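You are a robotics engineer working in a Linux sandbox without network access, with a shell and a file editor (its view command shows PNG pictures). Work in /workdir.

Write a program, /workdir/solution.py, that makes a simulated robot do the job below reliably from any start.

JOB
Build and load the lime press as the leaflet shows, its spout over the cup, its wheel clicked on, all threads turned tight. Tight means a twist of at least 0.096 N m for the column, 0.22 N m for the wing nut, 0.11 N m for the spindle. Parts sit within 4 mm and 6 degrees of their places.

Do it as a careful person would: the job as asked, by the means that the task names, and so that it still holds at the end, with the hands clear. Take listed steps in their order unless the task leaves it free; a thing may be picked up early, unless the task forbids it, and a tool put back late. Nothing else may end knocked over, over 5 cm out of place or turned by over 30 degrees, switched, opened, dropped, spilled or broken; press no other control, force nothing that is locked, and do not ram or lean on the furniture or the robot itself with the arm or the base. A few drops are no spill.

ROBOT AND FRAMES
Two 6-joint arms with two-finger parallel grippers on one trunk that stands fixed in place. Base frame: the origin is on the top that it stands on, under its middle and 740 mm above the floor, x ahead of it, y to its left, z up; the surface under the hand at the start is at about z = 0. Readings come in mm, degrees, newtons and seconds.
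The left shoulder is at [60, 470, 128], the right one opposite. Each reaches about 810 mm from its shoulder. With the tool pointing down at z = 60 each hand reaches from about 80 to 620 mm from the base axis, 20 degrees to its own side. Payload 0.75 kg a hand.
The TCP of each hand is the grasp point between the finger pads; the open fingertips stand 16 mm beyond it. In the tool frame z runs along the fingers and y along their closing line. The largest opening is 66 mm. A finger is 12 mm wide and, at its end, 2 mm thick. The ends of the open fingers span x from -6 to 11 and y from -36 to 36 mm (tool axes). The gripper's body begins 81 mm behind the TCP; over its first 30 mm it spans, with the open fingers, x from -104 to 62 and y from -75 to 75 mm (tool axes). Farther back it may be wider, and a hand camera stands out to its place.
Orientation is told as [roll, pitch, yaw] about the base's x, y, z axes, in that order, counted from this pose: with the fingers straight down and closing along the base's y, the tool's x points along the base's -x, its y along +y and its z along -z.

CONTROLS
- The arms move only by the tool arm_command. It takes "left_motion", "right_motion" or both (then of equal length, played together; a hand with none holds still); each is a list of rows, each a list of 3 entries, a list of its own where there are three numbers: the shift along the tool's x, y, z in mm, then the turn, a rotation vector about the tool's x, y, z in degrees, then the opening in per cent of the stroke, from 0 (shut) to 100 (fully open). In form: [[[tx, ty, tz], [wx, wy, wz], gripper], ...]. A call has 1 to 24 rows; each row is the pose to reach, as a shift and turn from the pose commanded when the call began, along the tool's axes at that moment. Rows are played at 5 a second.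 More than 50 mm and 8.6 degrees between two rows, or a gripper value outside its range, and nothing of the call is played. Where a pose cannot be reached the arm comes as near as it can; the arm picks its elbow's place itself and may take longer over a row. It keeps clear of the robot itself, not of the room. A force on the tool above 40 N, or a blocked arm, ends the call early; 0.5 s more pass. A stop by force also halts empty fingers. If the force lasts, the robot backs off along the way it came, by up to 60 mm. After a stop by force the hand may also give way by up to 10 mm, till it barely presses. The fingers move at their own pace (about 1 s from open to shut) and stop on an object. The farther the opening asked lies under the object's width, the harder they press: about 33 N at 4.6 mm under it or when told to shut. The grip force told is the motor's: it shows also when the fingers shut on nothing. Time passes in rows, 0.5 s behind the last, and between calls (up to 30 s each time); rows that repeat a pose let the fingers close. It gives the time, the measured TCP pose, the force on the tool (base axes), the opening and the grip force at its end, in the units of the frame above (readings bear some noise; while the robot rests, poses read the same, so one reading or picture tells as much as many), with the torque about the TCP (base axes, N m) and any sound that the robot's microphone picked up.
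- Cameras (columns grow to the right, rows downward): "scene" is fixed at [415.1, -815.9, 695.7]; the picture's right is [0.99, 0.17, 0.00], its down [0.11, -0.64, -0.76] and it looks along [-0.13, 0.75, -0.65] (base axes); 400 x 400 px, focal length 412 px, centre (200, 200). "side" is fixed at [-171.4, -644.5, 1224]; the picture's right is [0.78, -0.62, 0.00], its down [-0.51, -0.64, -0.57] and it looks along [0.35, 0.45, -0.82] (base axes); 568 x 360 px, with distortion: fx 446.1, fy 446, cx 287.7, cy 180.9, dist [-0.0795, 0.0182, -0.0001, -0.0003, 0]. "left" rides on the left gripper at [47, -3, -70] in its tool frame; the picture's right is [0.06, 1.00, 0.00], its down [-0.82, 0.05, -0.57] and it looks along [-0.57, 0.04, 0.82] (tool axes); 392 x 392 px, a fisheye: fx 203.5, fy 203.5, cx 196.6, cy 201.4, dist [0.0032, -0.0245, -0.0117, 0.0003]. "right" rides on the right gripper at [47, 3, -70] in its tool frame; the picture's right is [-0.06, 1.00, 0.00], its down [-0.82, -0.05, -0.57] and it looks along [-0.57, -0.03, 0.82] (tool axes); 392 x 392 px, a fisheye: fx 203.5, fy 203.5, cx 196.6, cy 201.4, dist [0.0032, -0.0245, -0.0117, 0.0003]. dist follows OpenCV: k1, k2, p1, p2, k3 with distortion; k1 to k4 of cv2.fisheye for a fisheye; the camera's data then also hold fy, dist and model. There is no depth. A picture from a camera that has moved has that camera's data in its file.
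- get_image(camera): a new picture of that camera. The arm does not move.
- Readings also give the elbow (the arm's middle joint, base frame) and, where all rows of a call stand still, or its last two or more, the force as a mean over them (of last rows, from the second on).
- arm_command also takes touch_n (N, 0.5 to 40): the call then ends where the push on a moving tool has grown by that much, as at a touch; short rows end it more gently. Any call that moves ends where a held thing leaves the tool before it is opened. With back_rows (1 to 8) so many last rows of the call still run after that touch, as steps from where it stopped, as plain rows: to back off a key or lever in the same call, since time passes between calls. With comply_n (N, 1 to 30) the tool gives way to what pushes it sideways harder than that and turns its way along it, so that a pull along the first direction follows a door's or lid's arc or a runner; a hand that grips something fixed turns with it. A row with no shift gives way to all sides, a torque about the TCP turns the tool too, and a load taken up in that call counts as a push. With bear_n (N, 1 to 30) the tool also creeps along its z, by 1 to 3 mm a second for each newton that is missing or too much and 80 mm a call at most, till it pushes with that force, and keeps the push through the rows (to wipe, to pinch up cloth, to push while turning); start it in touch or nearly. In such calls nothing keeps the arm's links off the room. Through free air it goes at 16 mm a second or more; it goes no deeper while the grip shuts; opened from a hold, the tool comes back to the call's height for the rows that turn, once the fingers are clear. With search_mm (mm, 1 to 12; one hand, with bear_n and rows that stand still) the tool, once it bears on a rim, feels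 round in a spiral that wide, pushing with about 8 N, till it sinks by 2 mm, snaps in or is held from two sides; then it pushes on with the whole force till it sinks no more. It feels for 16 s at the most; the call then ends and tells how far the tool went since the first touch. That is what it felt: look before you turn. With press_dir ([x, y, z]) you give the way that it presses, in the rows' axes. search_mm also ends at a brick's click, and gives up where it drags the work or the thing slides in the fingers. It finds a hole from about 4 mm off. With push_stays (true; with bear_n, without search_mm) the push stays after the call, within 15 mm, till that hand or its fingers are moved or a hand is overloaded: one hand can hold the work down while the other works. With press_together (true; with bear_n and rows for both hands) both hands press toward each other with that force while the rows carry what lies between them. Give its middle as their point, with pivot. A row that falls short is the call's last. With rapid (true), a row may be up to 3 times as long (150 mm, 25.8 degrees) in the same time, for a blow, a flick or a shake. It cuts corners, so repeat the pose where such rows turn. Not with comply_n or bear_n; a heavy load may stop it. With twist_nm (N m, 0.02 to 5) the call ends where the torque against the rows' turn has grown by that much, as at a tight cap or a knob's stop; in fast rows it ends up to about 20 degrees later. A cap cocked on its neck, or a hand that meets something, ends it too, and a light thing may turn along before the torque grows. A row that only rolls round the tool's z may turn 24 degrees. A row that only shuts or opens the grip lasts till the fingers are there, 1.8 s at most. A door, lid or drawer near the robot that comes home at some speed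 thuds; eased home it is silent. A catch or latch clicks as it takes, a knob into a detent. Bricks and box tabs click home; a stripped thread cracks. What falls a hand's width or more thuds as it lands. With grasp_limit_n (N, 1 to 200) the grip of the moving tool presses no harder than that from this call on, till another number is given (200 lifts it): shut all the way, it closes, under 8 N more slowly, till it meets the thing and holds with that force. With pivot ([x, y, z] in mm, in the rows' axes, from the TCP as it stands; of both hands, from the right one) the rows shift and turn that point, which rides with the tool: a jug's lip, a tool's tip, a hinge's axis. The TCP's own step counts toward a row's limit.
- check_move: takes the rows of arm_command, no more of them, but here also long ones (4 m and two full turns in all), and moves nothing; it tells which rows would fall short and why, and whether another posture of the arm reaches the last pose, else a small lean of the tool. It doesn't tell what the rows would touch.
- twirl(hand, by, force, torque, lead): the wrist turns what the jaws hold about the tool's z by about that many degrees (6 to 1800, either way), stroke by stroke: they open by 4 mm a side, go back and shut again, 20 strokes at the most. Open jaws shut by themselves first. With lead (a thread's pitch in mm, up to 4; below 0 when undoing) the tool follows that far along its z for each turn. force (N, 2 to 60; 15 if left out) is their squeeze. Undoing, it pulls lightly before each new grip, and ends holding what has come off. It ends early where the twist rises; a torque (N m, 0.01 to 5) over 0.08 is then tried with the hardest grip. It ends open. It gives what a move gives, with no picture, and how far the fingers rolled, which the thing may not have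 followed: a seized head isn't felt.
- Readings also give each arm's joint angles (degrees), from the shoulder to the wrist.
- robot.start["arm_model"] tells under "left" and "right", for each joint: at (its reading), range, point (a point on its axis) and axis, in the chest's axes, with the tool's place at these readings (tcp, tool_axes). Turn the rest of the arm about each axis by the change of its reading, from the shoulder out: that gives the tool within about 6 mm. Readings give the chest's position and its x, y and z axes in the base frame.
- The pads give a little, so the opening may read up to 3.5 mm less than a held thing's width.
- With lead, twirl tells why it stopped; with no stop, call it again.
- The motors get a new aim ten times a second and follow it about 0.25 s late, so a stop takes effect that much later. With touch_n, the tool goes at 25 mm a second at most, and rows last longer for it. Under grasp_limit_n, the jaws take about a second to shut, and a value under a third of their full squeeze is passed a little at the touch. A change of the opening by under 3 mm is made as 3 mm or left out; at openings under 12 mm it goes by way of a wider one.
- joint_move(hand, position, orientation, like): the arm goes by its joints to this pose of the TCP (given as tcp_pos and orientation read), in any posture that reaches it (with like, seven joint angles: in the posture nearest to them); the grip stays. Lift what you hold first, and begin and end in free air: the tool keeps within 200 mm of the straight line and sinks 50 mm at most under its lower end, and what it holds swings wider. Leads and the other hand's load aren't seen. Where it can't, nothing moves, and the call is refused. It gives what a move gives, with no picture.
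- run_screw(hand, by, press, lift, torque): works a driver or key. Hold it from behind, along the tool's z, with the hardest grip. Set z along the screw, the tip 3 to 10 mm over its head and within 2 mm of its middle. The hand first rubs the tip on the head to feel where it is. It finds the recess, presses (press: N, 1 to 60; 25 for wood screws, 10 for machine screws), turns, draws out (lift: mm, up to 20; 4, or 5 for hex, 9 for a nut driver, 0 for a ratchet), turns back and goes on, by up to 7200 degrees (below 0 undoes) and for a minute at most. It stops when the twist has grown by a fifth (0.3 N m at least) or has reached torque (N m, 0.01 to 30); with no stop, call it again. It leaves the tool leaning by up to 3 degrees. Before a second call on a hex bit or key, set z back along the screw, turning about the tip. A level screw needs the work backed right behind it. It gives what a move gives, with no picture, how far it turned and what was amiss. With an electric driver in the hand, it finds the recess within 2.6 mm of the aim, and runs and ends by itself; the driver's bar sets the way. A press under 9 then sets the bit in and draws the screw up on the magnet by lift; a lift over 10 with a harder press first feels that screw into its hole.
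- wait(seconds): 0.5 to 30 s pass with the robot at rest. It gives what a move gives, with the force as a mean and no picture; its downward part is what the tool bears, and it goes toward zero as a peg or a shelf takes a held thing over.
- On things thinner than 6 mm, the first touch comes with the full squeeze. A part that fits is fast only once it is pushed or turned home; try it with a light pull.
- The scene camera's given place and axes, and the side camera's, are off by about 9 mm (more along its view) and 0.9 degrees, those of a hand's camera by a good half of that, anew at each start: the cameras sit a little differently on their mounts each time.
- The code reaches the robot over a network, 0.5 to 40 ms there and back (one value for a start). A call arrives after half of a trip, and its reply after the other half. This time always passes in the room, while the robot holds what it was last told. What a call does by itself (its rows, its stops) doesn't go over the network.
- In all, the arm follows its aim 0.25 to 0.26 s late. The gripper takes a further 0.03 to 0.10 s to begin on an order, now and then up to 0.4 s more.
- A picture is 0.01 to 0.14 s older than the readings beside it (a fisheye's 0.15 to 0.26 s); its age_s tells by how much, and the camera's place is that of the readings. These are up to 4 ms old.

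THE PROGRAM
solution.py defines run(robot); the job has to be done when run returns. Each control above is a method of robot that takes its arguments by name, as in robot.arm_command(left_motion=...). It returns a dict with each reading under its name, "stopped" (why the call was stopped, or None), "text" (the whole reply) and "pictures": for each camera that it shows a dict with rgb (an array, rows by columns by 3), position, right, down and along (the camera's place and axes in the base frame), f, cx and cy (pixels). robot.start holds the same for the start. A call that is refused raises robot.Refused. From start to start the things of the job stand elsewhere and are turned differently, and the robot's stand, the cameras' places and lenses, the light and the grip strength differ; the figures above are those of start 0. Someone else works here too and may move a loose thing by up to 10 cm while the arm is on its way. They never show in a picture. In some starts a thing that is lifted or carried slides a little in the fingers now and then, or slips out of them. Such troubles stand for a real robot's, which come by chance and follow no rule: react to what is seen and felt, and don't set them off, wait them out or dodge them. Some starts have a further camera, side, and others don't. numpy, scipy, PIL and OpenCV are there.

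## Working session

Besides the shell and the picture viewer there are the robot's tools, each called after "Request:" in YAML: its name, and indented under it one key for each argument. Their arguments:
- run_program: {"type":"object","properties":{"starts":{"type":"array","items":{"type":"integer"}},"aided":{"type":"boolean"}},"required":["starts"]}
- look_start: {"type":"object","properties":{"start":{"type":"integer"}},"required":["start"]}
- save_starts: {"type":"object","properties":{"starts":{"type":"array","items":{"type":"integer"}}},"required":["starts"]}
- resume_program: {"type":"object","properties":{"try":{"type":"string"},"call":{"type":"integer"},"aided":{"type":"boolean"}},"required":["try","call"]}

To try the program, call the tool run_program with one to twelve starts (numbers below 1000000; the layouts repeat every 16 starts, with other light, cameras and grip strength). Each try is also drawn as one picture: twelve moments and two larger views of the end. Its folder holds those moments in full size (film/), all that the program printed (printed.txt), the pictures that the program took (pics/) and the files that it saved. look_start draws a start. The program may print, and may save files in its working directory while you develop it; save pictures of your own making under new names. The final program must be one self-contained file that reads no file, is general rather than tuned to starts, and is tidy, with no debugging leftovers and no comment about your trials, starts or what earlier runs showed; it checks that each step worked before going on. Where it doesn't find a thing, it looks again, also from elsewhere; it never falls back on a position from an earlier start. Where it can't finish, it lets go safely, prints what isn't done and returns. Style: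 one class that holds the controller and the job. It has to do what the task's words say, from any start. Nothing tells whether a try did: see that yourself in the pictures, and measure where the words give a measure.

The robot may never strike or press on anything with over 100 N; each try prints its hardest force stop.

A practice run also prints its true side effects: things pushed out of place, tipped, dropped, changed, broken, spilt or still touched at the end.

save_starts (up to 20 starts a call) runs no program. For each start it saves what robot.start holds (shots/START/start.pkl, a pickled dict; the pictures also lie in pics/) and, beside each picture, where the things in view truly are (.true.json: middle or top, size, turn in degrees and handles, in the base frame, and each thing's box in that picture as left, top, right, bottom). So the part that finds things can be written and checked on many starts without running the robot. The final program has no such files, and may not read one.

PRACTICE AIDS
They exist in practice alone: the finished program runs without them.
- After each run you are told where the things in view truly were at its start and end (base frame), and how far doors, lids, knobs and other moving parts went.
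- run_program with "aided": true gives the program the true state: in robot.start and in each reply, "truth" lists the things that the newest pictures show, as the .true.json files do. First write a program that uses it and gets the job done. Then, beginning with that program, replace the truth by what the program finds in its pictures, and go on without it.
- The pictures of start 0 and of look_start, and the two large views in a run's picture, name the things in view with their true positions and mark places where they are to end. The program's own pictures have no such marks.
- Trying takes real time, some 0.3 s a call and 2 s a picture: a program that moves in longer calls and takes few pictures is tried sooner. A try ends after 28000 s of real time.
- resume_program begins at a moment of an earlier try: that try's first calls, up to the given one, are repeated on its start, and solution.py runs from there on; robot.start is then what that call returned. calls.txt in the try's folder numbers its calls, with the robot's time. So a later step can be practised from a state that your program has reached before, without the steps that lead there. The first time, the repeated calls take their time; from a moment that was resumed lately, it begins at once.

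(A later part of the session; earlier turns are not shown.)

```bash
cd /workdir; cat src/d_search.py src/n_sight.py src/o_stock.py
```

```text
# ---------------------------------------------------------------- finding parts in pictures

def ramp(values, low, high):
    return np.clip((values - low) / (high - low), 0, 1)


def white_of(views):
    """The colour of a white-grey surface in a camera's pictures, from its least warm bright pixels."""
    colours = np.log(np.vstack([view.rgb[view.blocked == 0] for view in views]) + 4.0)
    level = np.percentile(colours[:, 1], 75)
    colours = colours[(colours[:, 1] > np.median(colours[:, 1])) & (colours.max(1) < np.log(250))]
    warmth = colours[:, 0] - colours[:, 2]
    white = np.median(colours[warmth <= np.percentile(warmth, 8)], 0)
    return np.clip(white - white[1], [-0.08, 0, -0.2], [0.13, 0, 0.05]) + level


def cue_image(view, cue):
    """How much each pixel looks like a material."""
    logs = np.log(cv2.GaussianBlur(view.rgb.astype(np.float32), (0, 0), 0.6) + 4) - view.arm.white.astype(np.float32)
    light = logs[..., 1]
    red, blue = logs[..., 0] - light, logs[..., 2] - light
    neutral = ramp(red - blue, 0.4, 0.24) * ramp(blue - red, 0.4, 0.25)
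    brown = ramp(red - blue, 0.3, 0.45) * ramp(red + blue, 0.25, 0.15) * ramp(red, 0.05, 0.15)
    return dict(blue=ramp(blue - red, 0.2, 0.45), green=ramp(red, 0.06, -0.03) * ramp(blue, -0.2, -0.45),
                red=ramp(red + blue, 0.2, 0.45), brass=ramp(blue + 0.3 * red, -0.38, -0.6) * ramp(red, -0.02, 0.05),
                black=neutral * ramp(light, -0.55, -0.9), steel=neutral * ramp(light, -1.5, -1.1),
                grey=neutral * ramp(light, -0.05, -0.3) * ramp(light, -1.5, -1.1),
                white=neutral * ramp(light, -0.4, -0.15), wood=brown * ramp(light, 0.0, -0.2) * ramp(red + blue, -0.04, -0.1),
                tray=brown * ramp(red + blue, -0.09, -0.04) * ramp(light, -0.05, -0.25))[cue]


GRID_STEP = 2.0
GRID = np.stack(np.meshgrid(np.arange(-60, 640, GRID_STEP), np.arange(-600, 600, GRID_STEP), indexing="ij"), -1)


def plan_view(views, cue, height, window=np.s_[:]):
    """A cue on a level plane, as all views together show it, and how well each place is seen."""
    points = np.dstack([GRID[window], np.full(GRID[window].shape[:2], float(height))])
    total, seen = 0.0, 0.0
    for view in views:
        pixels, ray = project(view, points), view.camera[:3, 3] - points
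        distance = np.linalg.norm(ray, axis=2)
        weight = (sample(view.blocked, pixels, 1) == 0) * ramp(ray[..., 2] / distance, 0.4, 1) ** 2 * (300 / distance) ** 2
        total, seen = total + weight * sample(cue_image(view, cue), pixels), seen + weight
    return (total / (seen + 1e-3)).astype(np.float32), seen


def clear_sight(points, eye, obstacles):
    """Whether each point can be seen from the eye past these (frame, solids)."""
    clear = np.ones(len(points), bool)
    for frame, solids in obstacles:
        local, start = (points - frame[:3, 3]) @ frame[:3, :3], (eye - frame[:3, 3]) @ frame[:3, :3]
        low, high = np.minimum(local.min(0, initial=1e4), start), np.maximum(local.max(0, initial=-1e4), start)
        for body in solids:
            if (body.high > low).all() and (body.low < high).all():
                past = ~hidden(local + 2 * unit(start - local), start, body)
                if body.hollow:
                    radius, floor, top = body.hollow
                    at_top = local + (start - local) * ((top - local[:, 2]) / (start[2] - local[:, 2]))[:, None]
                    past |= (np.hypot(*at_top[:, :2].T) < radius) & (np.hypot(*local[:, :2].T) < radius) & (local[:, 2] > floor - 3)
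                clear &= past
    return clear


def fit_part(form, guess, views, doubt, reaches, wobble=0.12, hiding=()):
    """Lays a shape on its edges in the views. doubt: how far the guess may be off (shift and turn)."""
    middle, gleams = place(guess, form.middle), form.rests and abs(guess[2, 2]) < 0.5
    hiding = [(inverse(guess) @ frame, solids) for frame, solids in hiding]

    def frame_of(x):
        return moved(swung(guess, middle, x[3:6]), x[:3])

    def frames_of(x):
        frame = frame_of(x)
        return [pose(rotation=turn([*x[6 + 2 * index:][:2], 0])) @ inverse(view.camera) @ frame
                for index, view in enumerate(views)]

    def edges(eye):
        found = gleam(form, eye, guess[2, :3]) if gleams else outline(form, eye)
        clear = clear_sight(found[:, 0], eye, hiding)
        return found[clear] if clear.any() else found

    sights = [Data(lens=view.lens, image=grey_image(view.rgb) if gleams else view.image, blocked=view.blocked, edges=edges)
              for view in views]
    information = np.eye(6 + 2 * len(views)) / (wobble if len(views) > 1 else 0.01) ** 2
    information[:6, :6] = np.diag(np.asarray(doubt, float) ** -2) if np.ndim(doubt) == 1 else np.linalg.inv(doubt)
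    result = fit(sights, frames_of, information, reaches)
    result.frame, result.doubt = frame_of(result.x), np.linalg.inv(result.information)[:6, :6]
    return result


def edges_met(view, field, edges, shifts):
    """How well edge samples, moved by each of the shifts, meet the edges of a view."""
    along = unit(project(view, edges[:, 1]) - project(view, edges[:, 0]))
    direction = np.c_[along[:, 1] ** 2 - along[:, 0] ** 2, -2 * along[:, 0] * along[:, 1]]
    return (sample(field, project(view, edges[:, 0] + shifts[:, None])) * direction).sum((1, 2))


def slopes_met(view, field, edges, shifts):
    """How well a view rises inward at edge samples that are moved by each of the shifts."""
    at = project(view, edges)
    inward = unit(at[:, 1] - at[:, 0])[:, ::-1] * [1, -1]
    inward *= np.sign(((at[:, 2] - at[:, 0]) * inward).sum(1, keepdims=True))
    return (sample(field, project(view, edges[:, 0] + shifts[:, None])) * inward).sum((1, 2))


def search_base(frame, views):
    """The frame at which the base's edges meet most red edges, up to 110 mm and 36 degrees from an earlier one."""
    steps, yaws = np.arange(-111, 112, 3.0), np.arange(-36, 37, 3.0)
    shifts = np.array(list(itertools.product(steps, steps, [0])))
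    scores = np.zeros((len(yaws), len(shifts)))
    for view in views:
        field = slope_field(cv2.GaussianBlur(red_image(view.rgb), (0, 0), 1.2)) * (view.blocked == 0)[..., None]
        for yaw, score in zip(yaws, scores):
            guess = frame @ pose(rotation=turn(Z * yaw))
            score += slopes_met(view, field, place(guess, base_edges(place(inverse(guess), view.camera[:3, 3]))[::2]), shifts)
    yaw, shift = np.unravel_index(scores.argmax(), scores.shape)
    return moved(frame @ pose(rotation=turn(Z * yaws[yaw])), shifts[shift])


def best_shifts(form, guesses, views, span, hiding=(), count=3):
    """The frames near the guesses at which a shape's outline meets most edges; span is the range in x, y, z."""
    axes = [np.arange(-(half // 1.5), half // 1.5 + 1) * 1.5 for half in span]
    shifts = np.array(list(itertools.product(*axes)))
    scores = np.zeros((len(guesses), len(shifts)))
    for view in views:
        eye, field = view.camera[:3, 3], edge_field(view.image) * (view.blocked == 0)[..., None]
        for guess, score in zip(guesses, scores):
            edges = place(guess, outline(form, place(inverse(guess), eye), spacing=0.016))
            edges = edges[clear_sight(edges[:, 0], eye, hiding)]
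            score += edges_met(view, field, edges, shifts) / (len(edges) + 20)
    found = []
    for _ in range(count):
        guess, shift = np.unravel_index(scores.argmax(), scores.shape)
        found.append(moved(guesses[guess], shifts[shift]))
        scores[guess, np.linalg.norm(shifts - shifts[shift], axis=1) < 3.5] = -np.inf
    return found


def refit(form, guesses, views, span, tilt, hiding=(), wobble=0.12):
    """The best fit of a shape near any of the guesses; tilt is how far these may be turned out of level."""
    doubt = (2, 2, min(2.0, span[2] + 0.5), tilt, tilt, 6)
    fits = [fit_part(form, frame, views, doubt, (4, 2.5, 2) if tilt < 2 else (6, 4, 2.5, 2), wobble, hiding)
            for frame in best_shifts(form, guesses, views, span, hiding, 3 if len(guesses) == 1 else 6)]
    return max(fits, key=lambda result: result.support)


def aim_spout(form, frame, views, hiding=()):
    """Fits the pan anew after turning it so that its spout meets most edges."""
    guesses = [frame @ pose(rotation=turn(Z * yaw)) for yaw in np.arange(0, 360, 1.5)]
    scores = np.zeros(len(guesses))
    for view in views:
        field = edge_field(view.image) * (view.blocked == 0)[..., None]
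        for index, guess in enumerate(guesses):
            eye = place(inverse(guess), view.camera[:3, 3])
            edges = line_edges(hull(form.solids[2].corners, eye), form.solids[2].centre, eye, spacing=0.006)
            edges = place(guess, edges[~hidden(edges[:, 0], eye, form.solids[0])])
            scores[index] += edges_met(view, field, edges, np.zeros((1, 3)))[0] - 0.1 * len(edges)
    best = guesses[np.argmax(scores + 0.5 * (np.roll(scores, 1) + np.roll(scores, -1)))]
    return fit_part(form, best, views, (1, 1, 0.5, 0.3, 0.3, 2), (2.5, 2), hiding=hiding)


def lying_steel(form, frame, views, floors, hiding=(), span=13.5, yaws=range(0, 360, 8)):
    """The pose of a steel part on its side, found by its grey bands; floors are what it may lie on."""
    fields = [slope_field(grey_image(view.rgb)) * (view.blocked == 0)[..., None] for view in views]

    def match(guess, shifts):
        total = 0.0
        for view, field in zip(views, fields):
            eye = view.camera[:3, 3]
            edges = place(guess, gleam(form, place(inverse(guess), eye), guess[2, :3], 0.016))
            edges = edges[clear_sight(edges[:, 0], eye, hiding)]
            total += slopes_met(view, field, edges, shifts) / (len(edges) + 10)
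        return total / len(views)

    steps = np.arange(-span, span + 1, 1.5)
    shifts, fits = np.array(list(itertools.product(steps, steps, [0]))), []
    for tilt, height in form.rests:
        middle = np.r_[place(frame, form.middle)[:2], height]
        guesses = [pose(middle - axes @ form.middle, axes) for yaw in yaws for axes in [turn(Z * yaw) @ turn(Y * tilt)]]
        scores = np.array([match(guess, shifts) for guess in guesses])
        guess, shift = np.unravel_index(scores.argmax(), scores.shape)
        result = fit_part(form, moved(guesses[guess], shifts[shift]), views, (2, 2, 0.7, 0.7, 0.7, 5), (4, 2.5, 2), hiding=hiding)
        points = place(result.frame, surface_points(form.solids))
        along = (points - result.frame[:3, 3]) @ result.frame[:3, 2] / form.height
        gaps = [abs(distance_to(floors, points[end])) for end in (along < 0.5, along > 0.5)]
        result.support = match(result.frame, np.zeros((1, 3)))[0] - 0.15 - 0.1 * ramp(max(gaps), 2, 5)
        fits.append(result)
    return max(fits, key=lambda result: result.support)


def levelled(form, frame):
    axes = turn(Z * heading(frame[:3, 0])) @ turn(X * 180 * (frame[2, 2] < 0))
    return pose(place(frame, form.middle) - axes @ form.middle, axes)


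def spun(form, frame):
    """A frame at all those turns about its axis that are hard to tell from afar."""
    return [frame @ pose(rotation=turn(Z * yaw)) for yaw in range(0, 180 if form.cue == "brass" else 1, 15)]


def rest_near(form, frame, views, floors, hiding=(), span=9):
    """The pose in which a loose part rests, found anew round an earlier estimate."""
    middle, axis = place(frame, form.middle), frame[:3, 2]
    if abs(axis[2]) < 0.6 and form.rests:
        return lying_steel(form, frame, views, floors, hiding)
    if abs(axis[2]) < 0.6:
        even = swung(frame, middle, turn_vector(turn_onto(frame[:3, 0], unit(frame[:3, 0] * [1, 1, 0])))) if form.period else frame
        guesses = [swung(swung(even, middle, axis * roll), middle, Z * yaw)
                   for roll in ((-17, 0, 17) if form.period else (0,)) for yaw in range(0, 360, 15)]
        rough = best_shifts(form, guesses, views, (4.5, 4.5, 3), hiding, 4)
        return refit(form, rough + [frame], views, (span, span, 4.5), 6, hiding)
    if form.height > 100:
        return refit(form, [pose(middle - form.middle)], views, (span + 4, span + 4, 1.5), 0.4, hiding)
    level = levelled(form, frame)
    result = refit(form, [frame] + spun(form, level), views, (span, span, 6), 6, hiding)
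    if result.support < 0.6:
        tipped = [swung(level, middle, turn(Z * side) @ X * 15) for side in range(0, 360, 45)]
        result = max(result, refit(form, tipped, views, (span + 4, span + 4, 7.5), 6, hiding), key=lambda each: each.support)
    flat = refit(form, [levelled(form, result.frame)], views, (3, 3, 3), 0.4, hiding)
    if flat.support > 0.9 * result.support:
        result = flat
    return aim_spout(form, result.frame, views, hiding) if form.period == 360 else result


def evidence(result):
    return (result.support - 0.3) * result.count


def rest_anyhow(form, point, views, floors, hiding):
    """The likeliest of all poses in which a part can come to rest on a floor near a point of it."""
    fits = []
    for tilt in (0, *form.lies):
        yaws = range(0, (360 if tilt % 180 else form.period) or 1, 15)
        guesses = [pose(point, turn(Z * yaw)) @ resting(form, tilt) for yaw in yaws]
        fits.append(rest_near(form, best_shifts(form, guesses, views, (12, 12, 1.5), hiding, 1)[0], views, floors, hiding, 4.5))
    return max(fits, key=evidence)


def colour_match(form, frame, views):
    """How much of a shape's own material the views show inside its outline."""
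    values = []
    for view in views:
        inside = paint(np.zeros_like(view.blocked), view.lens, inverse(view.camera) @ frame, form.marks)
        values.append(cue_image(view, form.cue)[(inside > 0) & (view.blocked == 0)])
    values = np.hstack(values)
    return float(values.mean()) if len(values) else 0.0


def find_patch(views, cue, height, closing, free=lambda point: True):
    """The frame of the largest oblong of a material, with x along its long side."""
    window = np.s_[::2, ::2]
    patch = (plan_view(views, cue, height, window)[0] > 0.45).astype(np.uint8)
    patch = cv2.morphologyEx(patch, cv2.MORPH_OPEN, np.ones((3, 3), np.uint8))
    patch = cv2.morphologyEx(patch, cv2.MORPH_CLOSE, np.ones((closing, closing), np.uint8))
    patch = cv2.morphologyEx(patch, cv2.MORPH_OPEN, np.ones((11, 11), np.uint8))
    count, labels = cv2.connectedComponents(patch)
    patches = [GRID[window][labels == label] for label in range(1, count)]
    patches = [points for points in patches if len(points) > 1000 and free(np.r_[points.mean(0), height])]
    if not patches:
        return None
    points = max(patches, key=len)
    centre, size, yaw = cv2.minAreaRect(points.astype(np.float32))
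    return pose([*centre, 0], turn(Z * (yaw + 90 * (size[0] < size[1]))))


def resting(form, tilt):
    """The shape on a floor at height 0, its middle over the origin; when tilted its top points along x."""
    axes = turn(Y * tilt) @ turn(Z * 90 * (tilt % 180 > 0))
    low = min((body.corners @ axes[2]).min() for body in form.solids)
    return pose(-axes @ form.middle * [1, 1, 0] - Z * low, axes)


def laid(form, frame, point, yaw):
    """A frame turned to a yaw and set to rest on a level floor, its middle over the point and any wings level."""
    lying, axes = abs(frame[2, 2]) < 0.6, frame[:3, :3]
    axes = turn(Z * (yaw - heading(axes[:, 2 if lying else 0]))) @ axes
    axes = turn_onto(axes[:, 2], turn(Z * yaw) @ turn(Y * (form.lies[0] if lying else 0)) @ Z) @ axes
    if form.period:
        axes = turn_onto(axes[:, 0], unit(axes[:, 0] * [1, 1, 0])) @ axes
    low = min((body.corners @ axes[2]).min() for body in form.solids)
    return pose(point - axes @ form.middle * [1, 1, 0] - Z * low, axes)


def likely_places(form, views, tilts, levels):
    """Poses at which the shape's material stands out from its surroundings, as (contrast, frame)."""
    found = []
    for tilt, floor in itertools.product(tilts, levels):
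        rest = resting(form, tilt)
        marks = [place(rest, body.corners) for body in (form.solids if tilt else form.marks)]
        plan, seen = plan_view(views, form.cue, floor + np.vstack(marks)[:, 2].mean() + 2)
        period = 360 if tilt % 180 else form.period
        yaws = np.arange(0, period, 15) if period else [0]
        half = int(np.abs(np.vstack(marks)[:, :2]).max() / GRID_STEP) + 8
        scores = []
        for yaw in yaws:
            inside = np.zeros((2 * half + 1,) * 2, np.uint8)
            for mark in marks:
                cells = (mark @ turn(Z * yaw).T)[:, 1::-1] / GRID_STEP + half
                cv2.fillConvexPoly(inside, cv2.convexHull(np.round(cells * 4).astype(np.int32)), 1, shift=2)
            around = grown(inside, 5) - grown(inside, 1)
            scores.append(cv2.filter2D(plan, -1, inside / inside.sum() - around / around.sum(), borderType=cv2.BORDER_REPLICATE))
        score = np.max(scores, 0) * (seen > 0.15)
        for _ in range(14):
            cell = np.unravel_index(score.argmax(), score.shape)
            if score[cell] > 0.1:
                yaw = yaws[np.argmax([each[cell] for each in scores])]
                found.append((score[cell], pose([*GRID[cell], floor], turn(Z * yaw)) @ rest))
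            cv2.circle(score, (int(cell[1]), int(cell[0])), int(0.6 * half), 0, -1)
    return sorted(found, key=lambda entry: -entry[0])


def best_views(form, frame, views, count):
    """Those views that show most of a shape, and largest."""
    def worth(view):
        points = place(frame, np.vstack([body.corners for body in form.marks]))
        free = (sample(view.blocked, project(view, points), 1) == 0).mean()
        return free ** 2 / norm(points.mean(0) - view.camera[:3, 3]) if free > 0.4 else 0
    return [view for view in sorted(views, key=worth, reverse=True)[:count] if worth(view) > 0]


def sightings(form, views, tilts, levels, free, floors, known):
    """Likely poses of a shape at free places, the best match first; known things are left out of the views."""
    masked = []
    for view in views:
        cover = np.zeros_like(view.blocked)
        for frame, solids in known:
            paint(cover, view.lens, inverse(view.camera) @ frame, solids)
        masked.append(Data(**{**vars(view), "blocked": view.blocked | grown(cover, 2)}))
    found = []
    places = [entry for entry in likely_places(form, masked, tilts, levels) if free(place(entry[1], form.middle))]
    for contrast, frame in places[:8]:
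        showing = best_views(form, frame, masked, 3)
        if not showing:
            continue
        if form.rests and abs(frame[2, 2]) < 0.6:
            yaws = heading(frame[:3, 2]) + np.array([-10, 0, 10, 170, 180, 190])
            result = lying_steel(form, frame, showing, floors, span=15, yaws=yaws)
        else:
            result = refit(form, [frame], showing, (9, 9, 7.5), 2 if form.height > 100 else 7, wobble=0.25)
        if free(place(result.frame, form.middle)):
            found.append(Data(frame=result.frame, match=contrast + 1.5 * result.support, contrast=contrast, support=result.support))
    return sorted(found, key=lambda entry: -entry.match)

    # ------------------------------------------------------------ looking

    def look(self, arm):
        self.reply = self.robot.wait(seconds=0.5)
        rgb = self.robot.get_image(camera=arm.name)["pictures"][arm.name]["rgb"]
        view = Data(arm=arm, lens=arm.lens, rgb=rgb, image=colour_image(rgb), joints=self.read_joints(arm),
                    width=self.width(arm), local=arm.local)
        return self.aligned(view)

    def camera(self, view, errors, local):
        own = errors[view.arm.errors]
        return forward(view.arm.shoulder, view.joints + own[:6] + local) @ nudged(view.arm.mount, own[6:])

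    def aligned(self, view):
        """Brings a view's camera pose and the mask of its own gripper up to date."""
        view.camera = self.camera(view, self.errors, view.local)
        view.mount = nudged(view.arm.mount, self.errors[view.arm.errors][6:])
        view.blocked = grown(gripper_mask(view.lens, view.mount, view.width, view.rgb.shape[:2]), 3)
        return view

    def learn_mount(self, arm, views):
        """Finds how the camera sits on the gripper from the outlines of the fingers."""
        sights = [Data(lens=arm.lens, image=dark_image(view.rgb), blocked=0 * view.blocked,
                       edges=lambda eye, width=view.width: finger_edges(width)) for view in views]
        prior = np.diag(ARM_DOUBT[6:] ** -2)
        result = fit(sights, lambda x: [inverse(nudged(arm.mount, x))] * len(views), prior, (30, 20, 12, 6, 3, 2))
        if result.support > 0.4:
            own = slice(arm.errors.start + 6, arm.errors.stop)
            self.errors[own] = result.x
            self.doubt[own, own] = np.linalg.inv(result.information) + np.diag([0.2, 0.2, 0.5, 0.1, 0.1, 0.1]) ** 2

    def learn_from_base(self, view, reaches=(6, 4, 2.5), hiding=()):
        """Refines the errors of the arm and the place of the base from the base's edges in a view.

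        Tells whether the base has been found, or None if too little of it shows.
        """
        blocked = self.aligned(view).blocked.copy()
        for frame, solids in hiding:
            paint(blocked, view.lens, inverse(view.camera) @ frame, solids)
        information = np.eye(33) / POSTURE_DOUBT ** 2
        information[:27, :27] = np.linalg.inv(self.doubt)

        def frames_of(x):
            errors = self.errors + x[:27]
            return [inverse(self.camera(view, errors, x[27:])) @ self.base(errors)]

        sight = Data(lens=view.lens, image=red_image(view.rgb), blocked=grown(blocked, 3), edges=base_edges)
        result = fit([sight], frames_of, information, reaches)
        if result.count < 30 or result.support < 0.45:
            return False if result.count > 60 and result.support < 0.3 else None
        self.errors = self.errors + result.x[:27]
        self.doubt = np.linalg.inv(result.information)[:27, :27]
        view.local = result.x[27:]
        self.aligned(view)
        self.follow_base()
        return True

    def follow_base(self):
        for part in self.parts:
            if part.seat is not None:
                part.frame = self.press() @ part.seat

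    def survey(self, arm, shift=0):
        """Views of the arm's half of the table."""
        views = []
        for azimuth, radius, lean in ((48, 440, 8), (46, 290, 0), (14, 290, 0), (20, 440, 5)):
            with contextlib.suppress(Trouble):
                self.travel(arm, self.facing(arm, azimuth + shift, radius, 245, lean))
                views.append(self.look(arm))
        return views

    def look_round(self, shift):
        return [view for arm in self.arms.values() for view in self.survey(arm, shift)]

    def viewpoint(self, target, yaw, lean, distance):
        """The tool pose that shows a point at this distance from the camera, clear of the fingers."""
        axes = tool_axes(yaw, lean)
        return pose(target - axes @ ([47, 0, -70] + distance * unit([-0.3, 0, 1])), axes)

    def calibrate(self):
        """Looks the table over, finds the base and learns from it how far the arms' readings are off."""
        left, right = self.arms.values()
        views = []
        for arm in (left, right):
            own = self.survey(arm)
            self.learn_mount(arm, own)
            arm.white = white_of([self.aligned(view) for view in own])
            views += own
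        patch = find_patch(views, "red", PLATE_TOP, 4)
        if patch is None:
            patch = find_patch(views + self.look_round(15), "red", PLATE_TOP, 8)
        if patch is None:
            raise Trouble("the base is not to be seen")
        self.place_base(pose(patch[:3, 3], turn(Z * wrap(heading(patch[:3, 1]), 180))))
        for arm in (right, left):
            for roll, lean, distance in ((0, 12, 300), (55, 10, 280), (0, 30, 300)):
                views.append(self.view_base(arm, roll, lean, distance, 225))
            self.park(arm)
        for view in views[:8]:
            self.learn_from_base(view, (10, 6, 4, 2.5))
        return [self.aligned(view) for view in views]

    def find_base_again(self, arm):
        """Looks at the base from farther off and, where it has been moved, takes up its new place."""
        views, self.drift = [], np.eye(4)
        self.doubt[24:, 24:] += np.diag([10, 10, 4]) ** 2
        for roll in (0, 40, -40):
            views.append(self.view_base(arm, roll, 15, 330, 280))
            if sum(bool(view.fitted) for view in views) > 1:
                return
        before = self.base_guess, self.errors.copy(), self.doubt.copy()
        self.place_base(search_base(self.base(), views))
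        if sum(bool(self.learn_from_base(view, (10, 6, 4, 2.5), self.in_view())) for view in views) < 2:
            self.base_guess, self.errors, self.doubt = before
            self.follow_base()

    def place_base(self, guess):
        """Starts from a rough guess of the base's place."""
        self.base_guess, self.errors[24:], self.doubt[24:], self.doubt[:, 24:] = guess, 0, 0, 0
        self.doubt[24:, 24:] = np.diag([15, 15, 4]) ** 2
        self.follow_base()

    def view_base(self, arm, roll, lean, distance, lowest):
        middle = place(self.base(), [0, 0, PLATE_TOP])
        azimuth = heading(middle - arm.shoulder)
        goal = self.viewpoint(middle, azimuth - arm.side * roll, lean, distance)
        goal = moved(goal, Z * max(0.0, lowest - goal[2, 3]))
        while reach_to_spare(arm.shoulder, goal) < 5 and norm((goal[:3, 3] - arm.shoulder)[:2]) > 350:
            goal = moved(goal, turn(Z * azimuth) @ X * -10)
        self.travel(arm, goal)
        view = self.look(arm)
        view.fitted = self.learn_from_base(view, (22, 14, 8, 5, 3, 2.5), self.in_view() if self.started else ())
        return view

    # ------------------------------------------------------------ finding the parts

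    def take_stock(self, views):
        """Notes where the boards and all parts lie."""
        for kind, form, closing in (("board", BOARD, 4), ("tray", TRAY, 11)):
            patch = find_patch(views, form.cue, 10, closing, self.is_free)
            if patch is not None:
                guesses = [patch @ pose(rotation=turn(Z * yaw)) for yaw in (0, 90, 180, 270)]
                fits = [fit_part(form, guess, best_views(form, guess, views, 4), (10, 10, 0.3, 0.1, 0.1, 4),
                                 (12, 8, 4, 2.5), 0.25) for guess in guesses]
                self.boards[kind] = Data(frame=max(fits, key=lambda result: result.support).frame, shape=form)
        for kind in STOCK:
            part = Data(kind=kind, shape=SHAPES[kind], frame=None, site=None, seat=None, source=None, hints=None,
                        misses=[], failures=[], fallen=False, attempt=0)
            self.parts.append(part)
            part.frame = next(iter(self.spot(part, views)), None)

    def is_free(self, point, part=None):
        """Whether a loose part may lie here: not under the leaflet, within the press or within another part."""
        x, y, _ = place(inverse(self.base()), point)
        others = self.placed([part]) + [(self.base(), BASE.solids[1:] if part and part.fallen else BASE.solids)]
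        return (not (x > 186 and abs(y) < 212 + 35 * (x > 200)) and distance_to(others, point[None]) > 3
                and all(norm(point[:2] - arm.shoulder[:2]) > 105 for arm in self.arms.values())
                and point[0] > (-50 if self.started else 70) and abs(point[1]) < 590 and norm(point[:2]) > 70
                and not (part and sum(norm(point - miss) < 15 for miss in part.misses) > 1))

    def spot(self, part, views):
        """The free places at which the views may show a part, the likeliest first."""
        if not views:
            return []
        form = part.shape
        known = self.placed([part]) + [(self.base(), (BASE.solids[1:] if part.fallen and form.cue != "red" else BASE.solids) + LEAFLET.solids)]
        if form.cue == "steel" and "board" in self.boards:
            known.append((self.boards["board"].frame, BOARD.solids))
        tilts = form.lies if part.kind == "spindle" else (0, *form.lies[:part.fallen or part.kind == "nut"])
        levels = (5, 20) if part.fallen else (20,) if part.kind == "washer" else (5,)
        found = sightings(form, views, tilts, levels, lambda point: self.is_free(point, part), self.floors(), known)
        frames = [entry.frame for entry in found]
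        if part.kind == "column" and "tray" in self.boards:
            stands = [pose(point) for point in place(self.boards["tray"].frame, COLUMN_PLACES)]
            frames = [frame for frame in stands if self.is_free(place(frame, form.middle), part)] + frames
        return frames
```

```bash
cd /workdir; cat src/p_hand.py
```

```text
    # ------------------------------------------------------------ taking and carrying

    def room_at(self, arm, goal, obstacles, carried):
        """The room round the hand at a pose, or less than none where the arm cannot take that pose."""
        if reach_to_spare(arm.shoulder, goal) < 2:
            return -1.0
        return self.clearance(arm, joints_for(arm.shoulder, goal), obstacles, carried)

    def look_at(self, arm, part, earlier=(), farther=0):
        """Takes a close view of a part, from a direction unlike those of the earlier views; a third one from above."""
        target, above = place(part.frame, part.shape.middle), len(earlier) > 1
        marks = place(part.frame, surface_points(part.shape.solids)[::3])
        azimuth, now = heading(target - arm.shoulder), self.joints(arm)
        obstacles, others, fingers = self.obstacles(), self.obstacles([part]), self.carried_points(arm)
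        options = []
        for roll, lean, distance in itertools.product(range(-90, 91, 15), (-15, 0, 15, 30, 45), (0, 35, 80, 150)):
            goal = self.viewpoint(target, azimuth + roll, lean, 135 + part.shape.height / 2 + farther + distance)
            eye = place(goal, arm.mount[:3, 3])
            alike = sum(max(0.0, 50 - angle(eye - target, view.camera[:3, 3] - target)) for view in earlier)
            effort = 0.1 * np.abs(joints_for(arm.shoulder, goal) - now).max()
            slant = 3 * angle(eye - target, Z) if above else 0.3 * abs(lean - 15)
            options.append((0.3 * distance + slant + 0.05 * abs(roll) + alike + effort, eye, goal))
        ranked = []
        for cost, eye, goal in sorted(options, key=lambda option: option[0]):
            if len(ranked) > 2 and cost > ranked[2][0]:
                break
            if self.room_at(arm, goal, obstacles, fingers) > 18:
                ranked.append((cost + 100 * (1 - clear_sight(marks, eye, others).mean()), goal))
                ranked.sort(key=lambda option: option[0])
        for _, goal in ranked[:3]:
            with contextlib.suppress(Trouble):
                self.travel(arm, goal)
                return self.look(arm)
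        raise Trouble(f"the {arm.name} hand gets no view of the {part.kind}")

    def close_views(self, part, arm=None, farther=0):
        """Views of the place where a part is thought to be; none if the hand cannot get there."""
        arm, views = arm or self.nearest_arm(part.frame[:3, 3]), []
        with contextlib.suppress(Trouble):
            for _ in range(3 if part.kind == "pan" and not farther else 2):
                views.append(self.look_at(arm, part, views, farther))
        return views

    def leads(self, part):
        """Places at which a part may be, from ever wider looks."""
        if part.frame is not None:
            last = place(part.frame, part.shape.middle)
            yield from [part.frame] if part.hints is None else part.hints
            part.frame, part.fallen = pose([*last[:2], 5]), True
            yield from self.spot(part, self.close_views(part, farther=120))[:3]
        for shift in (0, 32, -30, 10):
            part.frame = None
            yield from self.spot(part, self.look_round(shift))[:4]
            part.fallen = True

    def locate(self, part, arm=None):
        """Measures a loose part in two close views; where it is not there, looks for it nearby, then all over."""
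        part.misses = []
        for part.frame in self.leads(part):
            for _ in range(2):
                views = self.close_views(part, arm)
                if views and self.measure(part, views):
                    part.misses, part.hints = [], None
                    return views
                part.misses.append(place(part.frame, part.shape.middle))
                arm = None
                if not self.glimpse(part, views):
                    break
        part.frame = None
        raise Missing(f"the {part.kind} is not to be found")

    def glimpse(self, part, views):
        """Tells whether views that were meant for one place show the part at another, and notes that one."""
        for part.frame in self.spot(part, views)[:2]:
            if self.measure(part, views):
                return True
        return False

    def nearest_arm(self, point):
        return min(self.arms.values(), key=lambda arm: norm(arm.shoulder - point))

    def measure(self, part, views):
        """Takes the pose of a part from close views, if they show it near where it is thought to be."""
        form, hiding, middle = part.shape, self.obstacles([part]), place(part.frame, part.shape.middle)
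        result, floor = rest_near(form, part.frame, views, self.floors(), hiding), self.floor_under(middle)
        if form.tips and (part.fallen or part.kind == "nut") and middle[2] < floor + 45:
            result = max(result, rest_anyhow(form, np.r_[middle[:2], floor], views, self.floors(), hiding), key=evidence)
        colour = colour_match(form, result.frame, views)
        DEBUG and print("  measure", part.kind, place(result.frame, part.shape.middle), result.frame[:3, 2].round(2).tolist(), "support %.2f colour %.2f" % (result.support, colour))
        twins = [other.frame for other in self.parts if other.kind == part.kind and other is not part and other.frame is not None]
        at_home = part.site is not None and norm((result.frame - self.goal(part))[:3, 3]) < 10 + part.site.release
        poor = result.support < (0.35 if form.rests else 0.42) or colour < (0.5 if part.kind == "nut" else 0.3) * (0.3 if at_home else 1)
        if poor or any(norm(place(twin - result.frame, form.middle)) < 9 for twin in twins):
            return False
        part.frame = result.frame
        self.refit_boards(views)
        return True

    def refit_boards(self, views):
        """Takes the places of the boards from close views that show enough of them."""
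        for board in self.boards.values():
            if norm((board.frame - views[0].camera)[:2, 3]) < 260:
                result = fit_part(board.shape, board.frame, views, (3, 3, 0.02, 0.01, 0.01, 1), (10, 6, 3, 2), hiding=self.placed())
                DEBUG and result.count > 150 and result.support > 0.45 and norm((result.frame - board.frame)[:2, 3]) > 4 and print("  board %.2f" % result.support, difference(result.frame, board.frame)[[0, 1, 5]])
                if result.count > 150 and result.support > 0.45:
                    board.frame = result.frame

    def strain(self, arm, tool, widths, uprights, slack=0.0):
        """What speaks against a pose of the hand: little room, little reach or a twisted wrist."""
        spare = reach_to_spare(arm.shoulder, tool)
        if spare + slack < 2:
            return np.inf
        q = joints_for(arm.shoulder, tool)
        fingers = distance_to(uprights, place(tool, np.vstack([finger_points(width) for width in widths])))
        hand = self.clearance(arm, q, uprights + self.floors(), np.zeros((0, 3))) if fingers + slack > 0.8 else -np.inf
        if hand + slack < 5:
            return np.inf
        return (3 * max(0.0, 6 - fingers) + max(0.0, 20 - hand) + 0.5 * max(0.0, 20 - spare) + 0.04 * abs(q[5])
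                + 0.06 * abs(q[3]))

    def floors(self):
        """The table, the boards and the base's plate."""
        return [(np.eye(4), [TABLE])] + [(frame, solids[:1]) for frame, solids in self.furniture()]

    def uprights(self, without):
        """All that stands on the floors, but for one part."""
        return [(frame, solids[1:]) for frame, solids in self.furniture()] + self.placed([without])

    def floor_under(self, point):
        """The height of the floor at a point."""
        return max(height for height in (0, 10, PLATE_TOP) if distance_to(self.floors(), np.array([[*point[:2], height - 1]])) < 0)

    def off_floor(self, tool, grip, floors):
        """The tool pose drawn back just so far that the fingertips clear the floor, or None if that is too far."""
        tips = np.vstack([finger_points(width) for width in (grip.opening, grip.width)])
        for back in np.arange(0, max(2.5, 0.7 * grip.depth), 0.8):
            drawn = tool @ pose(-Z * back)
            if distance_to(floors, place(drawn, tips)) > 0.6:
                return drawn, back
        return None, np.inf

    def plan(self, part, goal=None, arms=None):
        """The best hand and grip to take a part from where it lies to a goal, or else to its site; None if there is none."""
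        goals, lift = [goal], 24
        if goal is None:
            goals = [moved(self.goal(part), Z * part.site.release) @ spin for spin in self.turns_of(part)]
            lift = part.site.entry + 12 - part.site.release
        uprights, ends = self.uprights(part), {}

        def onward(arm, grip):
            key = (arm.name, (grip.lean, grip.width, grip.point[2]) if len(goals) > 2 else id(grip))
            if key not in ends:
                ends[key] = min(self.end_strain(arm, goal @ grip.tool, grip, lift, uprights) for goal in goals)
            return ends[key]

        return self.best_grip(part, onward, arms)

    def best_grip(self, part, onward, arms=None):
        """The best hand and grip to take a part up with, given what speaks against each of them afterwards."""
        uprights, plans = self.uprights(part), []
        lowest = place(part.frame, surface_points(part.shape.solids))[:, 2].min()
        sunk = np.clip(lowest - self.floor_under(place(part.frame, part.shape.middle)), -5, 0)
        floors = [(moved(frame, Z * sunk), solids) for frame, solids in self.floors()]
        ledges = [(frame, solids) for frame, solids in floors if solids[0].high[2] + sunk > lowest + 5]
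        for arm in arms or self.arms.values():
            for grip in GRIPS[part.kind]:
                tool = part.frame @ grip.tool
                slope = 0.58 if grip.side else 0.2 if abs(grip.lean) > 45 else 0.42
                if tool[2, 2] > -0.55 or abs(tool[2, 1]) > slope or reach_to_spare(arm.shoulder, tool) < 2:
                    continue
                tool, back = self.off_floor(tool, grip, floors)
                if tool is None or min(reach_to_spare(arm.shoulder, each) for each in self.way_out(tool, grip)) < 0:
                    continue
                cost = self.strain(arm, tool, (grip.opening, grip.width), uprights) + grip.cost + 4 * back * (not grip.low)
                if cost < np.inf:
                    cost += 250 * max(0.0, abs(tool[2, 1]) - 0.08) * (abs(grip.lean) > 45) + onward(arm, grip)
                    cost += 15 * sum(arm is other and norm(difference(tool, failed)[3:]) < 20 for other, failed in part.failures)
                    cost += 3 * max(0.0, 4 - distance_to(ledges, place(tool, finger_points(grip.opening))))
                    plans.append(Data(arm=arm, grip=grip, tool=tool, hold=inverse(tool) @ part.frame, cost=cost,
                                      touch=grip.low and back > 0))
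        for plan in sorted((plan for plan in plans if plan.cost < np.inf), key=lambda plan: plan.cost)[:30]:
            if all(self.allowed(plan.arm, tool) for tool in (plan.tool, *self.way_out(plan.tool, plan.grip))):
                return plan
        return None

    def way_out(self, tool, grip):
        """The poses in front of a grip and above it."""
        return tool @ pose(-Z * (22 + PAD[2] - place(inverse(grip.tool), grip.point)[2])), moved(tool, Z * 14)

    def end_strain(self, arm, tool, grip, lift, uprights, slack=0.0):
        """What speaks against setting a load down in this pose of the hand, coming from lift above it."""
        spare = min(reach_to_spare(arm.shoulder, each) for each in (moved(tool, Z * lift), tool @ pose(-Z * 20)))
        if spare + slack < 1 or abs(tool[2, 1]) > 0.45 or tool[2, 2] > 0.05 + 0.03 * slack:
            return np.inf
        return self.strain(arm, moved(tool, Z * 2), [grip.width + 4], uprights, slack) + 5 * max(0.0, 1 - spare) + 0.4 * max(0.0, 20 - spare)

    def settle(self, arm, goal, tolerance=0.8, pace=4.0):
        """Brings the tool to a pose and corrects what the joints' friction leaves over."""
        for _ in range(4):
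            self.slide(arm, goal, pace)
            error = difference(self.tool(arm), goal)
            if (norm(error[:2]) < tolerance and abs(error[2]) < 1.8 * tolerance) or self.pressed(arm):
                break

    def pick(self, part):
        """Takes up a part in such a way that it can be set in its place; lays it anew first if that helps."""
        relaid = False
        for _ in range(5):
            views = self.locate(part)
            if self.stand_up(part, views):
                continue
            plan = self.plan(part)
            cost = plan.cost if plan else np.inf
            if cost > 45 and not (relaid and plan) and self.lay_anew(part, views, cost - 12):
                relaid = True
            elif plan:
                return self.lift(self.grasp(part, plan, views))
            elif not self.nudge(part, views[0].arm):
                break
        raise Trouble(f"no hand can take the {part.kind} to its place")

    def grasp(self, part, plan, views):
        """Closes in on a part, takes a last look and grips it; gives the arm."""
        arm, grip, planned = plan.arm, plan.grip, part.frame
        DEBUG and print("  plan", part.kind, plan.arm.name, "lean", plan.grip.lean, "w", plan.grip.width, "cost %.0f" % plan.cost)
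        if arm is not views[0].arm:
            views = self.locate(part, arm)
            shift = place(part.frame - planned, part.shape.middle)
            if norm(shift) > 15 or angle(part.frame[:3, 2], planned[:3, 2]) > 8:
                raise Trouble(f"the {part.kind} has been moved")
            if not part.shape.period or norm(difference(part.frame, planned)[3:]) > 10:
                part.frame = moved(planned, shift)
        self.travel(arm, self.way_out(part.frame @ inverse(plan.hold), grip)[0])
        views, hiding = views + [self.look(arm)], self.obstacles([part])
        result = fit_part(part.shape, part.frame, views, (2, 2, 2, 1, 1, 2), (4, 2.5, 2), hiding=hiding)
        last = fit_part(part.shape, result.frame, views[-1:], (1, 1, 1, 0.5, 0.5, 1), (2.5, 2), hiding=hiding)
        DEBUG and print("  last look %.2f %.2f" % (result.support, last.support), difference(result.frame, part.frame), difference(last.frame, result.frame))
        if last.support < (0.15 if part.shape.rests else 0.25):
            part.failures.append((arm, plan.tool))
            raise Trouble(f"the {part.kind} is not where it was seen")
        part.frame = last.frame
        goal = part.frame @ inverse(plan.hold)
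        arm.opening = grip.opening
        for short in (norm(self.tool(arm)[:3, 3] - goal[:3, 3]) - 16, 5):
            self.slide(arm, goal @ pose(-Z * short), 8, touch_n=18)
            if self.pressed(arm) and norm(self.tool(arm)[:3, 3] - goal[:3, 3]) > 9:
                part.failures += [(arm, plan.tool)] * 2
                raise Trouble(f"something is in the way to the {part.kind}")
        self.settle(arm, goal, 1.0)
        if plan.touch:
            self.slide(arm, moved(goal, -Z * 3), 3)
        before = self.tool(arm)
        if (before - goal)[2, 3] < 4:
            self.grip(arm, 0, grasp_limit_n=grip.squeeze)
        DEBUG and print("  grasp", difference(before, goal), "w", self.width(arm), "f", self.reply[arm.name + "_grip_force"], self.reply[arm.name + "_ft_force"])
        if not -4 < self.width(arm) - grip.width < 3:
            self.let_go(arm, grip.opening)
            part.failures.append((arm, plan.tool))
            raise Trouble(f"the {part.kind} is not in the fingers")
        found = inverse(before) @ part.frame
        arm.load, arm.grip, part.seat, part.source = part, grip, None, part.frame
        arm.hold = swung(plan.hold, place(plan.hold, grip.point), Y * difference(found, plan.hold)[4])
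        arm.hold = moved(arm.hold, place(found - arm.hold, grip.point) * [1, 0, 1])
        return arm

    def lift(self, arm):
        """Raises the load clear of what lies round it."""
        tool, points, obstacles = self.tool(arm), self.carried_points(arm), self.obstacles([arm.load])
        rise = next((rise for rise in range(14, 80, 6) if distance_to(obstacles, place(tool, points) + Z * rise) > 4), 14)
        self.slide(arm, moved(tool, Z * rise), 10)
        return arm

    def let_go(self, arm, opening, back=25):
        """Opens the fingers and draws them back."""
        if arm.load:
            arm.load.frame = self.tool(arm) @ arm.hold
        arm.load = arm.hold = None
        self.grip(arm, opening, grasp_limit_n=200)
        self.slide(arm, self.tool(arm) @ pose(-Z * back), 12)

    def put_down(self, arm, frame, on_edge=False):
        """Sets the load down where it can rest, or on an edge from which it tips over."""
        self.travel(arm, self.hold_at(arm, frame, 24), pace=36)
        self.slide(arm, self.hold_at(arm, frame, 6), 6)
        self.settle(arm, self.hold_at(arm, frame, 0.5), 1.2)
        if on_edge:
            self.slide(arm, self.hold_at(arm, frame, -4), 2, contact=True)
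        DEBUG and print("  put", difference(self.tool(arm) @ arm.hold, frame), self.reply[arm.name + "_ft_force"], self.width(arm))
        self.let_go(arm, min(arm.grip.opening, arm.grip.width + (8 if arm.grip.side else 10)))
        if abs(self.tool(arm)[2, 1]) > 0.3:
            self.slide(arm, moved(self.tool(arm), Z * 30), 12)
        self.grip(arm, OPEN)

    def open_places(self, part, arm):
        """Points on the table or a board with room all round, those handiest for the arm first."""
        obstacles, places = self.uprights(part) + [(self.base(), BASE.solids)], []
        reach = max(norm(corner - part.shape.middle) for body in part.shape.solids for corner in body.corners)
        for azimuth, radius in itertools.product(range(-15, 70, 5), range(250, 440, 20)):
            point = self.facing(arm, azimuth, radius, 10)[:3, 3]
            levels = {self.floor_under(each) for each in circle(min(reach, 50) + 12, 0, point[:2], 12)}
            room = distance_to(obstacles, circle(reach, 15, point[:2], 16))
            if len(levels) == 1 and room > 10 and abs(point[1]) < 500 and self.is_free(point + Z * 8, part):
                places.append((room - 0.1 * abs(radius - 340), np.r_[point[:2], levels.pop()]))
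        return [point for _, point in sorted(places, key=lambda entry: -entry[0])]

    def lay_anew(self, part, views, limit):
        """Moves a part to a place from which it is easier to take on, if both moves cost no more than the limit."""
        source, arm, options = part.frame, views[0].arm, []
        if part.shape.tips and source[2, 2] < 0.6:
            return False
        for point, swing in itertools.product(self.open_places(part, arm)[:12:4], (0, 45, -45, 90, -90, 180)):
            part.frame = laid(part.shape, source, point, heading(point - arm.shoulder) + swing)
            onward = self.plan(part)
            options.append((onward.cost if onward else np.inf, part.frame))
        part.frame, plans = source, []
        for cost, goal in sorted(options, key=lambda option: option[0])[:10]:
            plan = cost <= limit and self.plan(part, goal)
            if plan and plan.cost <= limit:
                plans.append((min(cost, 150) + plan.cost, plan, goal))
        if plans:
            _, plan, goal = min(plans, key=lambda entry: entry[0])
            self.put_down(self.lift(self.grasp(part, plan, views)), goal)
        return bool(plans)

    def nudge(self, part, arm):
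        """Pushes a part that no grip can get at across its floor with the shut fingers, to where it has more room."""
        body, middle = [(part.frame, part.shape.solids)], place(part.frame, part.shape.middle)
        floor, points, fingers = self.floor_under(middle), place(part.frame, surface_points(part.shape.solids)), finger_points(0)
        obstacles = self.uprights(part) + [(frame, solids) for frame, solids in self.floors() if solids[0].high[2] > floor + 5]
        now, options = distance_to(obstacles, points), []
        for yaw in range(0, 360, 15):
            way = turn(Z * yaw) @ X
            rooms = [distance_to(obstacles, points + way * gone) for gone in (6, 14, 24)]
            if min(rooms) < min(now - 1, 1.0):
                continue
            for spin, lean in itertools.product((0, 90, 180, 270), (0, 20, -20)):
                axes = tool_axes(yaw + spin, lean)
                start = pose([*middle[:2], floor + 4] - axes @ PAD, axes)
                while distance_to(body, place(start, fingers)) < 4:
                    start = moved(start, -2 * way)
                cost = sum(self.strain(arm, moved(start, shift), [0], obstacles) for shift in (Z * 35, 0, way * 15, way * 30))
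                cost += 40 * (self.floor_under(middle + way * 35) != floor) - 4 * min(rooms[-1], 20)
                cost += 30 * sum(norm(difference(start, failed)) < 20 for _, failed in part.failures)
                options.append((cost, start, way))
        for cost, start, way in sorted(options, key=lambda option: option[0])[:5]:
            if cost < np.inf and self.allowed(arm, start):
                DEBUG and print("  nudge", way, start[:3, 3], "cost %.0f" % cost)
                part.failures.append((arm, start))
                self.grip(arm, 0, grasp_limit_n=200)
                self.travel(arm, moved(start, Z * 35))
                self.slide(arm, moved(start, Z * 4), 6, touch_n=14)
                self.settle(arm, start, 1.5)
                self.slide(arm, moved(start, way * 30), 4, touch_n=14)
                self.slide(arm, moved(self.tool(arm), Z * 35 - way * 6), 10)
                self.grip(arm, OPEN)
                part.frame, part.fallen = moved(part.frame, way * 22), True
                return True
        return False

    def stand_up(self, part, views):
        """Takes a toppled part and sets it on its edge, so that it tips upright or, from its head, onto its side."""
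        form, uprights, ends = part.shape, self.uprights(part), {}
        if not form.tips or part.frame[2, 2] > 0.6:
            return False
        rest = 90 * (part.frame[2, 2] < -0.8)
        places = {arm.name: self.open_places(part, arm)[:50] for arm in self.arms.values()}

        def releases(arm, grip):
            for point, swing, share in itertools.product(places[arm.name], (0, 35, -35), (1, 0.92, 0.84, 0.76, 0.6, 0.3)):
                yaw = heading(point - arm.shoulder) + swing
                axes = turn(Z * yaw) @ turn(Y * (rest + share * form.tips)) @ turn(-Z * heading(grip.tool[:3, 2]))
                tool = pose(point - Z * min((body.corners @ axes[2]).min() for body in form.solids), axes) @ grip.tool
                if reach_to_spare(arm.shoulder, moved(tool, Z * 24)) > 2 and reach_to_spare(arm.shoulder, tool @ pose(-Z * 25)) > 2:
                    yield self.strain(arm, tool, [grip.width + 8], uprights) + 40 * share ** 4, tool

        def release(arm, grip):
            key = arm.name, *np.round(grip.tool[2], 2)
            if key not in ends:
                options = sorted(releases(arm, grip), key=lambda option: option[0])[:8] if angle(grip.tool[:3, 2], -Z) > rest + 50 else []
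                ends[key] = next((option for option in options if self.allowed(arm, option[1])), (np.inf, None))
            return ends[key]

        plan = self.best_grip(part, lambda arm, grip: release(arm, grip)[0])
        if plan:
            goal = release(plan.arm, plan.grip)[1] @ inverse(plan.grip.tool)
            DEBUG and print("  stand up at", goal[:3, 3], "tilt %.0f" % angle(goal[:3, 2], Z), "tool", release(plan.arm, plan.grip)[1][2, :3] * 10)
            self.put_down(self.lift(self.grasp(part, plan, views)), goal, on_edge=True)
            back = swung(goal, goal[:3, 3], unit(np.cross(goal[:3, 2], Z)) * (angle(goal[:3, 2], Z) - rest))
            part.frame, part.fallen = moved(back, -Z * (place(back, surface_points(form.solids))[:, 2].min() - self.floor_under(goal[:3, 3]))), True
        return bool(plan)

    def check_hold(self, arm, view):
        """Sees how the load lies in the fingers."""
        part, tool = arm.load, self.tool(arm)
        axes = np.kron(np.eye(2), tool[:3, :3])
        lever = np.eye(6)
        lever[:3, 3:] = np.cross(np.eye(3), arm.hold[:3, :3] @ (part.shape.middle - arm.grip.point)).T * np.pi / 180
        doubt = axes @ lever @ np.diag([1.5, 0.5, 2] + ([2, 4, 2] if part.kind == "nut" else [0.7, 2, 0.7])) ** 2 @ lever.T @ axes.T
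        doubt[5, 5] += 2.5 ** 2 * (part.shape.period == 360)
        result = fit_part(part.shape, tool @ arm.hold, [view], doubt, (8, 5, 3, 2))
        if result.support < 0.45:
            slips = itertools.product(range(-9, 10, 3), range(-9, 13, 3), range(-15, 16, 5))
            guesses = [tool @ moved(swung(arm.hold, place(arm.hold, arm.grip.point), Y * pitch), [x, 0, z]) for x, z, pitch in slips]
            fits = [fit_part(part.shape, guess, [view], doubt, (5, 3, 2)) for guess in best_shifts(part.shape, guesses, [view], (0, 0, 0))]
            result = max([result] + fits, key=lambda each: each.support + 0.06 * (each is result))
        DEBUG and print("  hold %.2f" % result.support, result.count, difference(inverse(tool) @ result.frame, arm.hold))
        if result.support > 0.4:
            arm.hold = inverse(tool) @ result.frame
```

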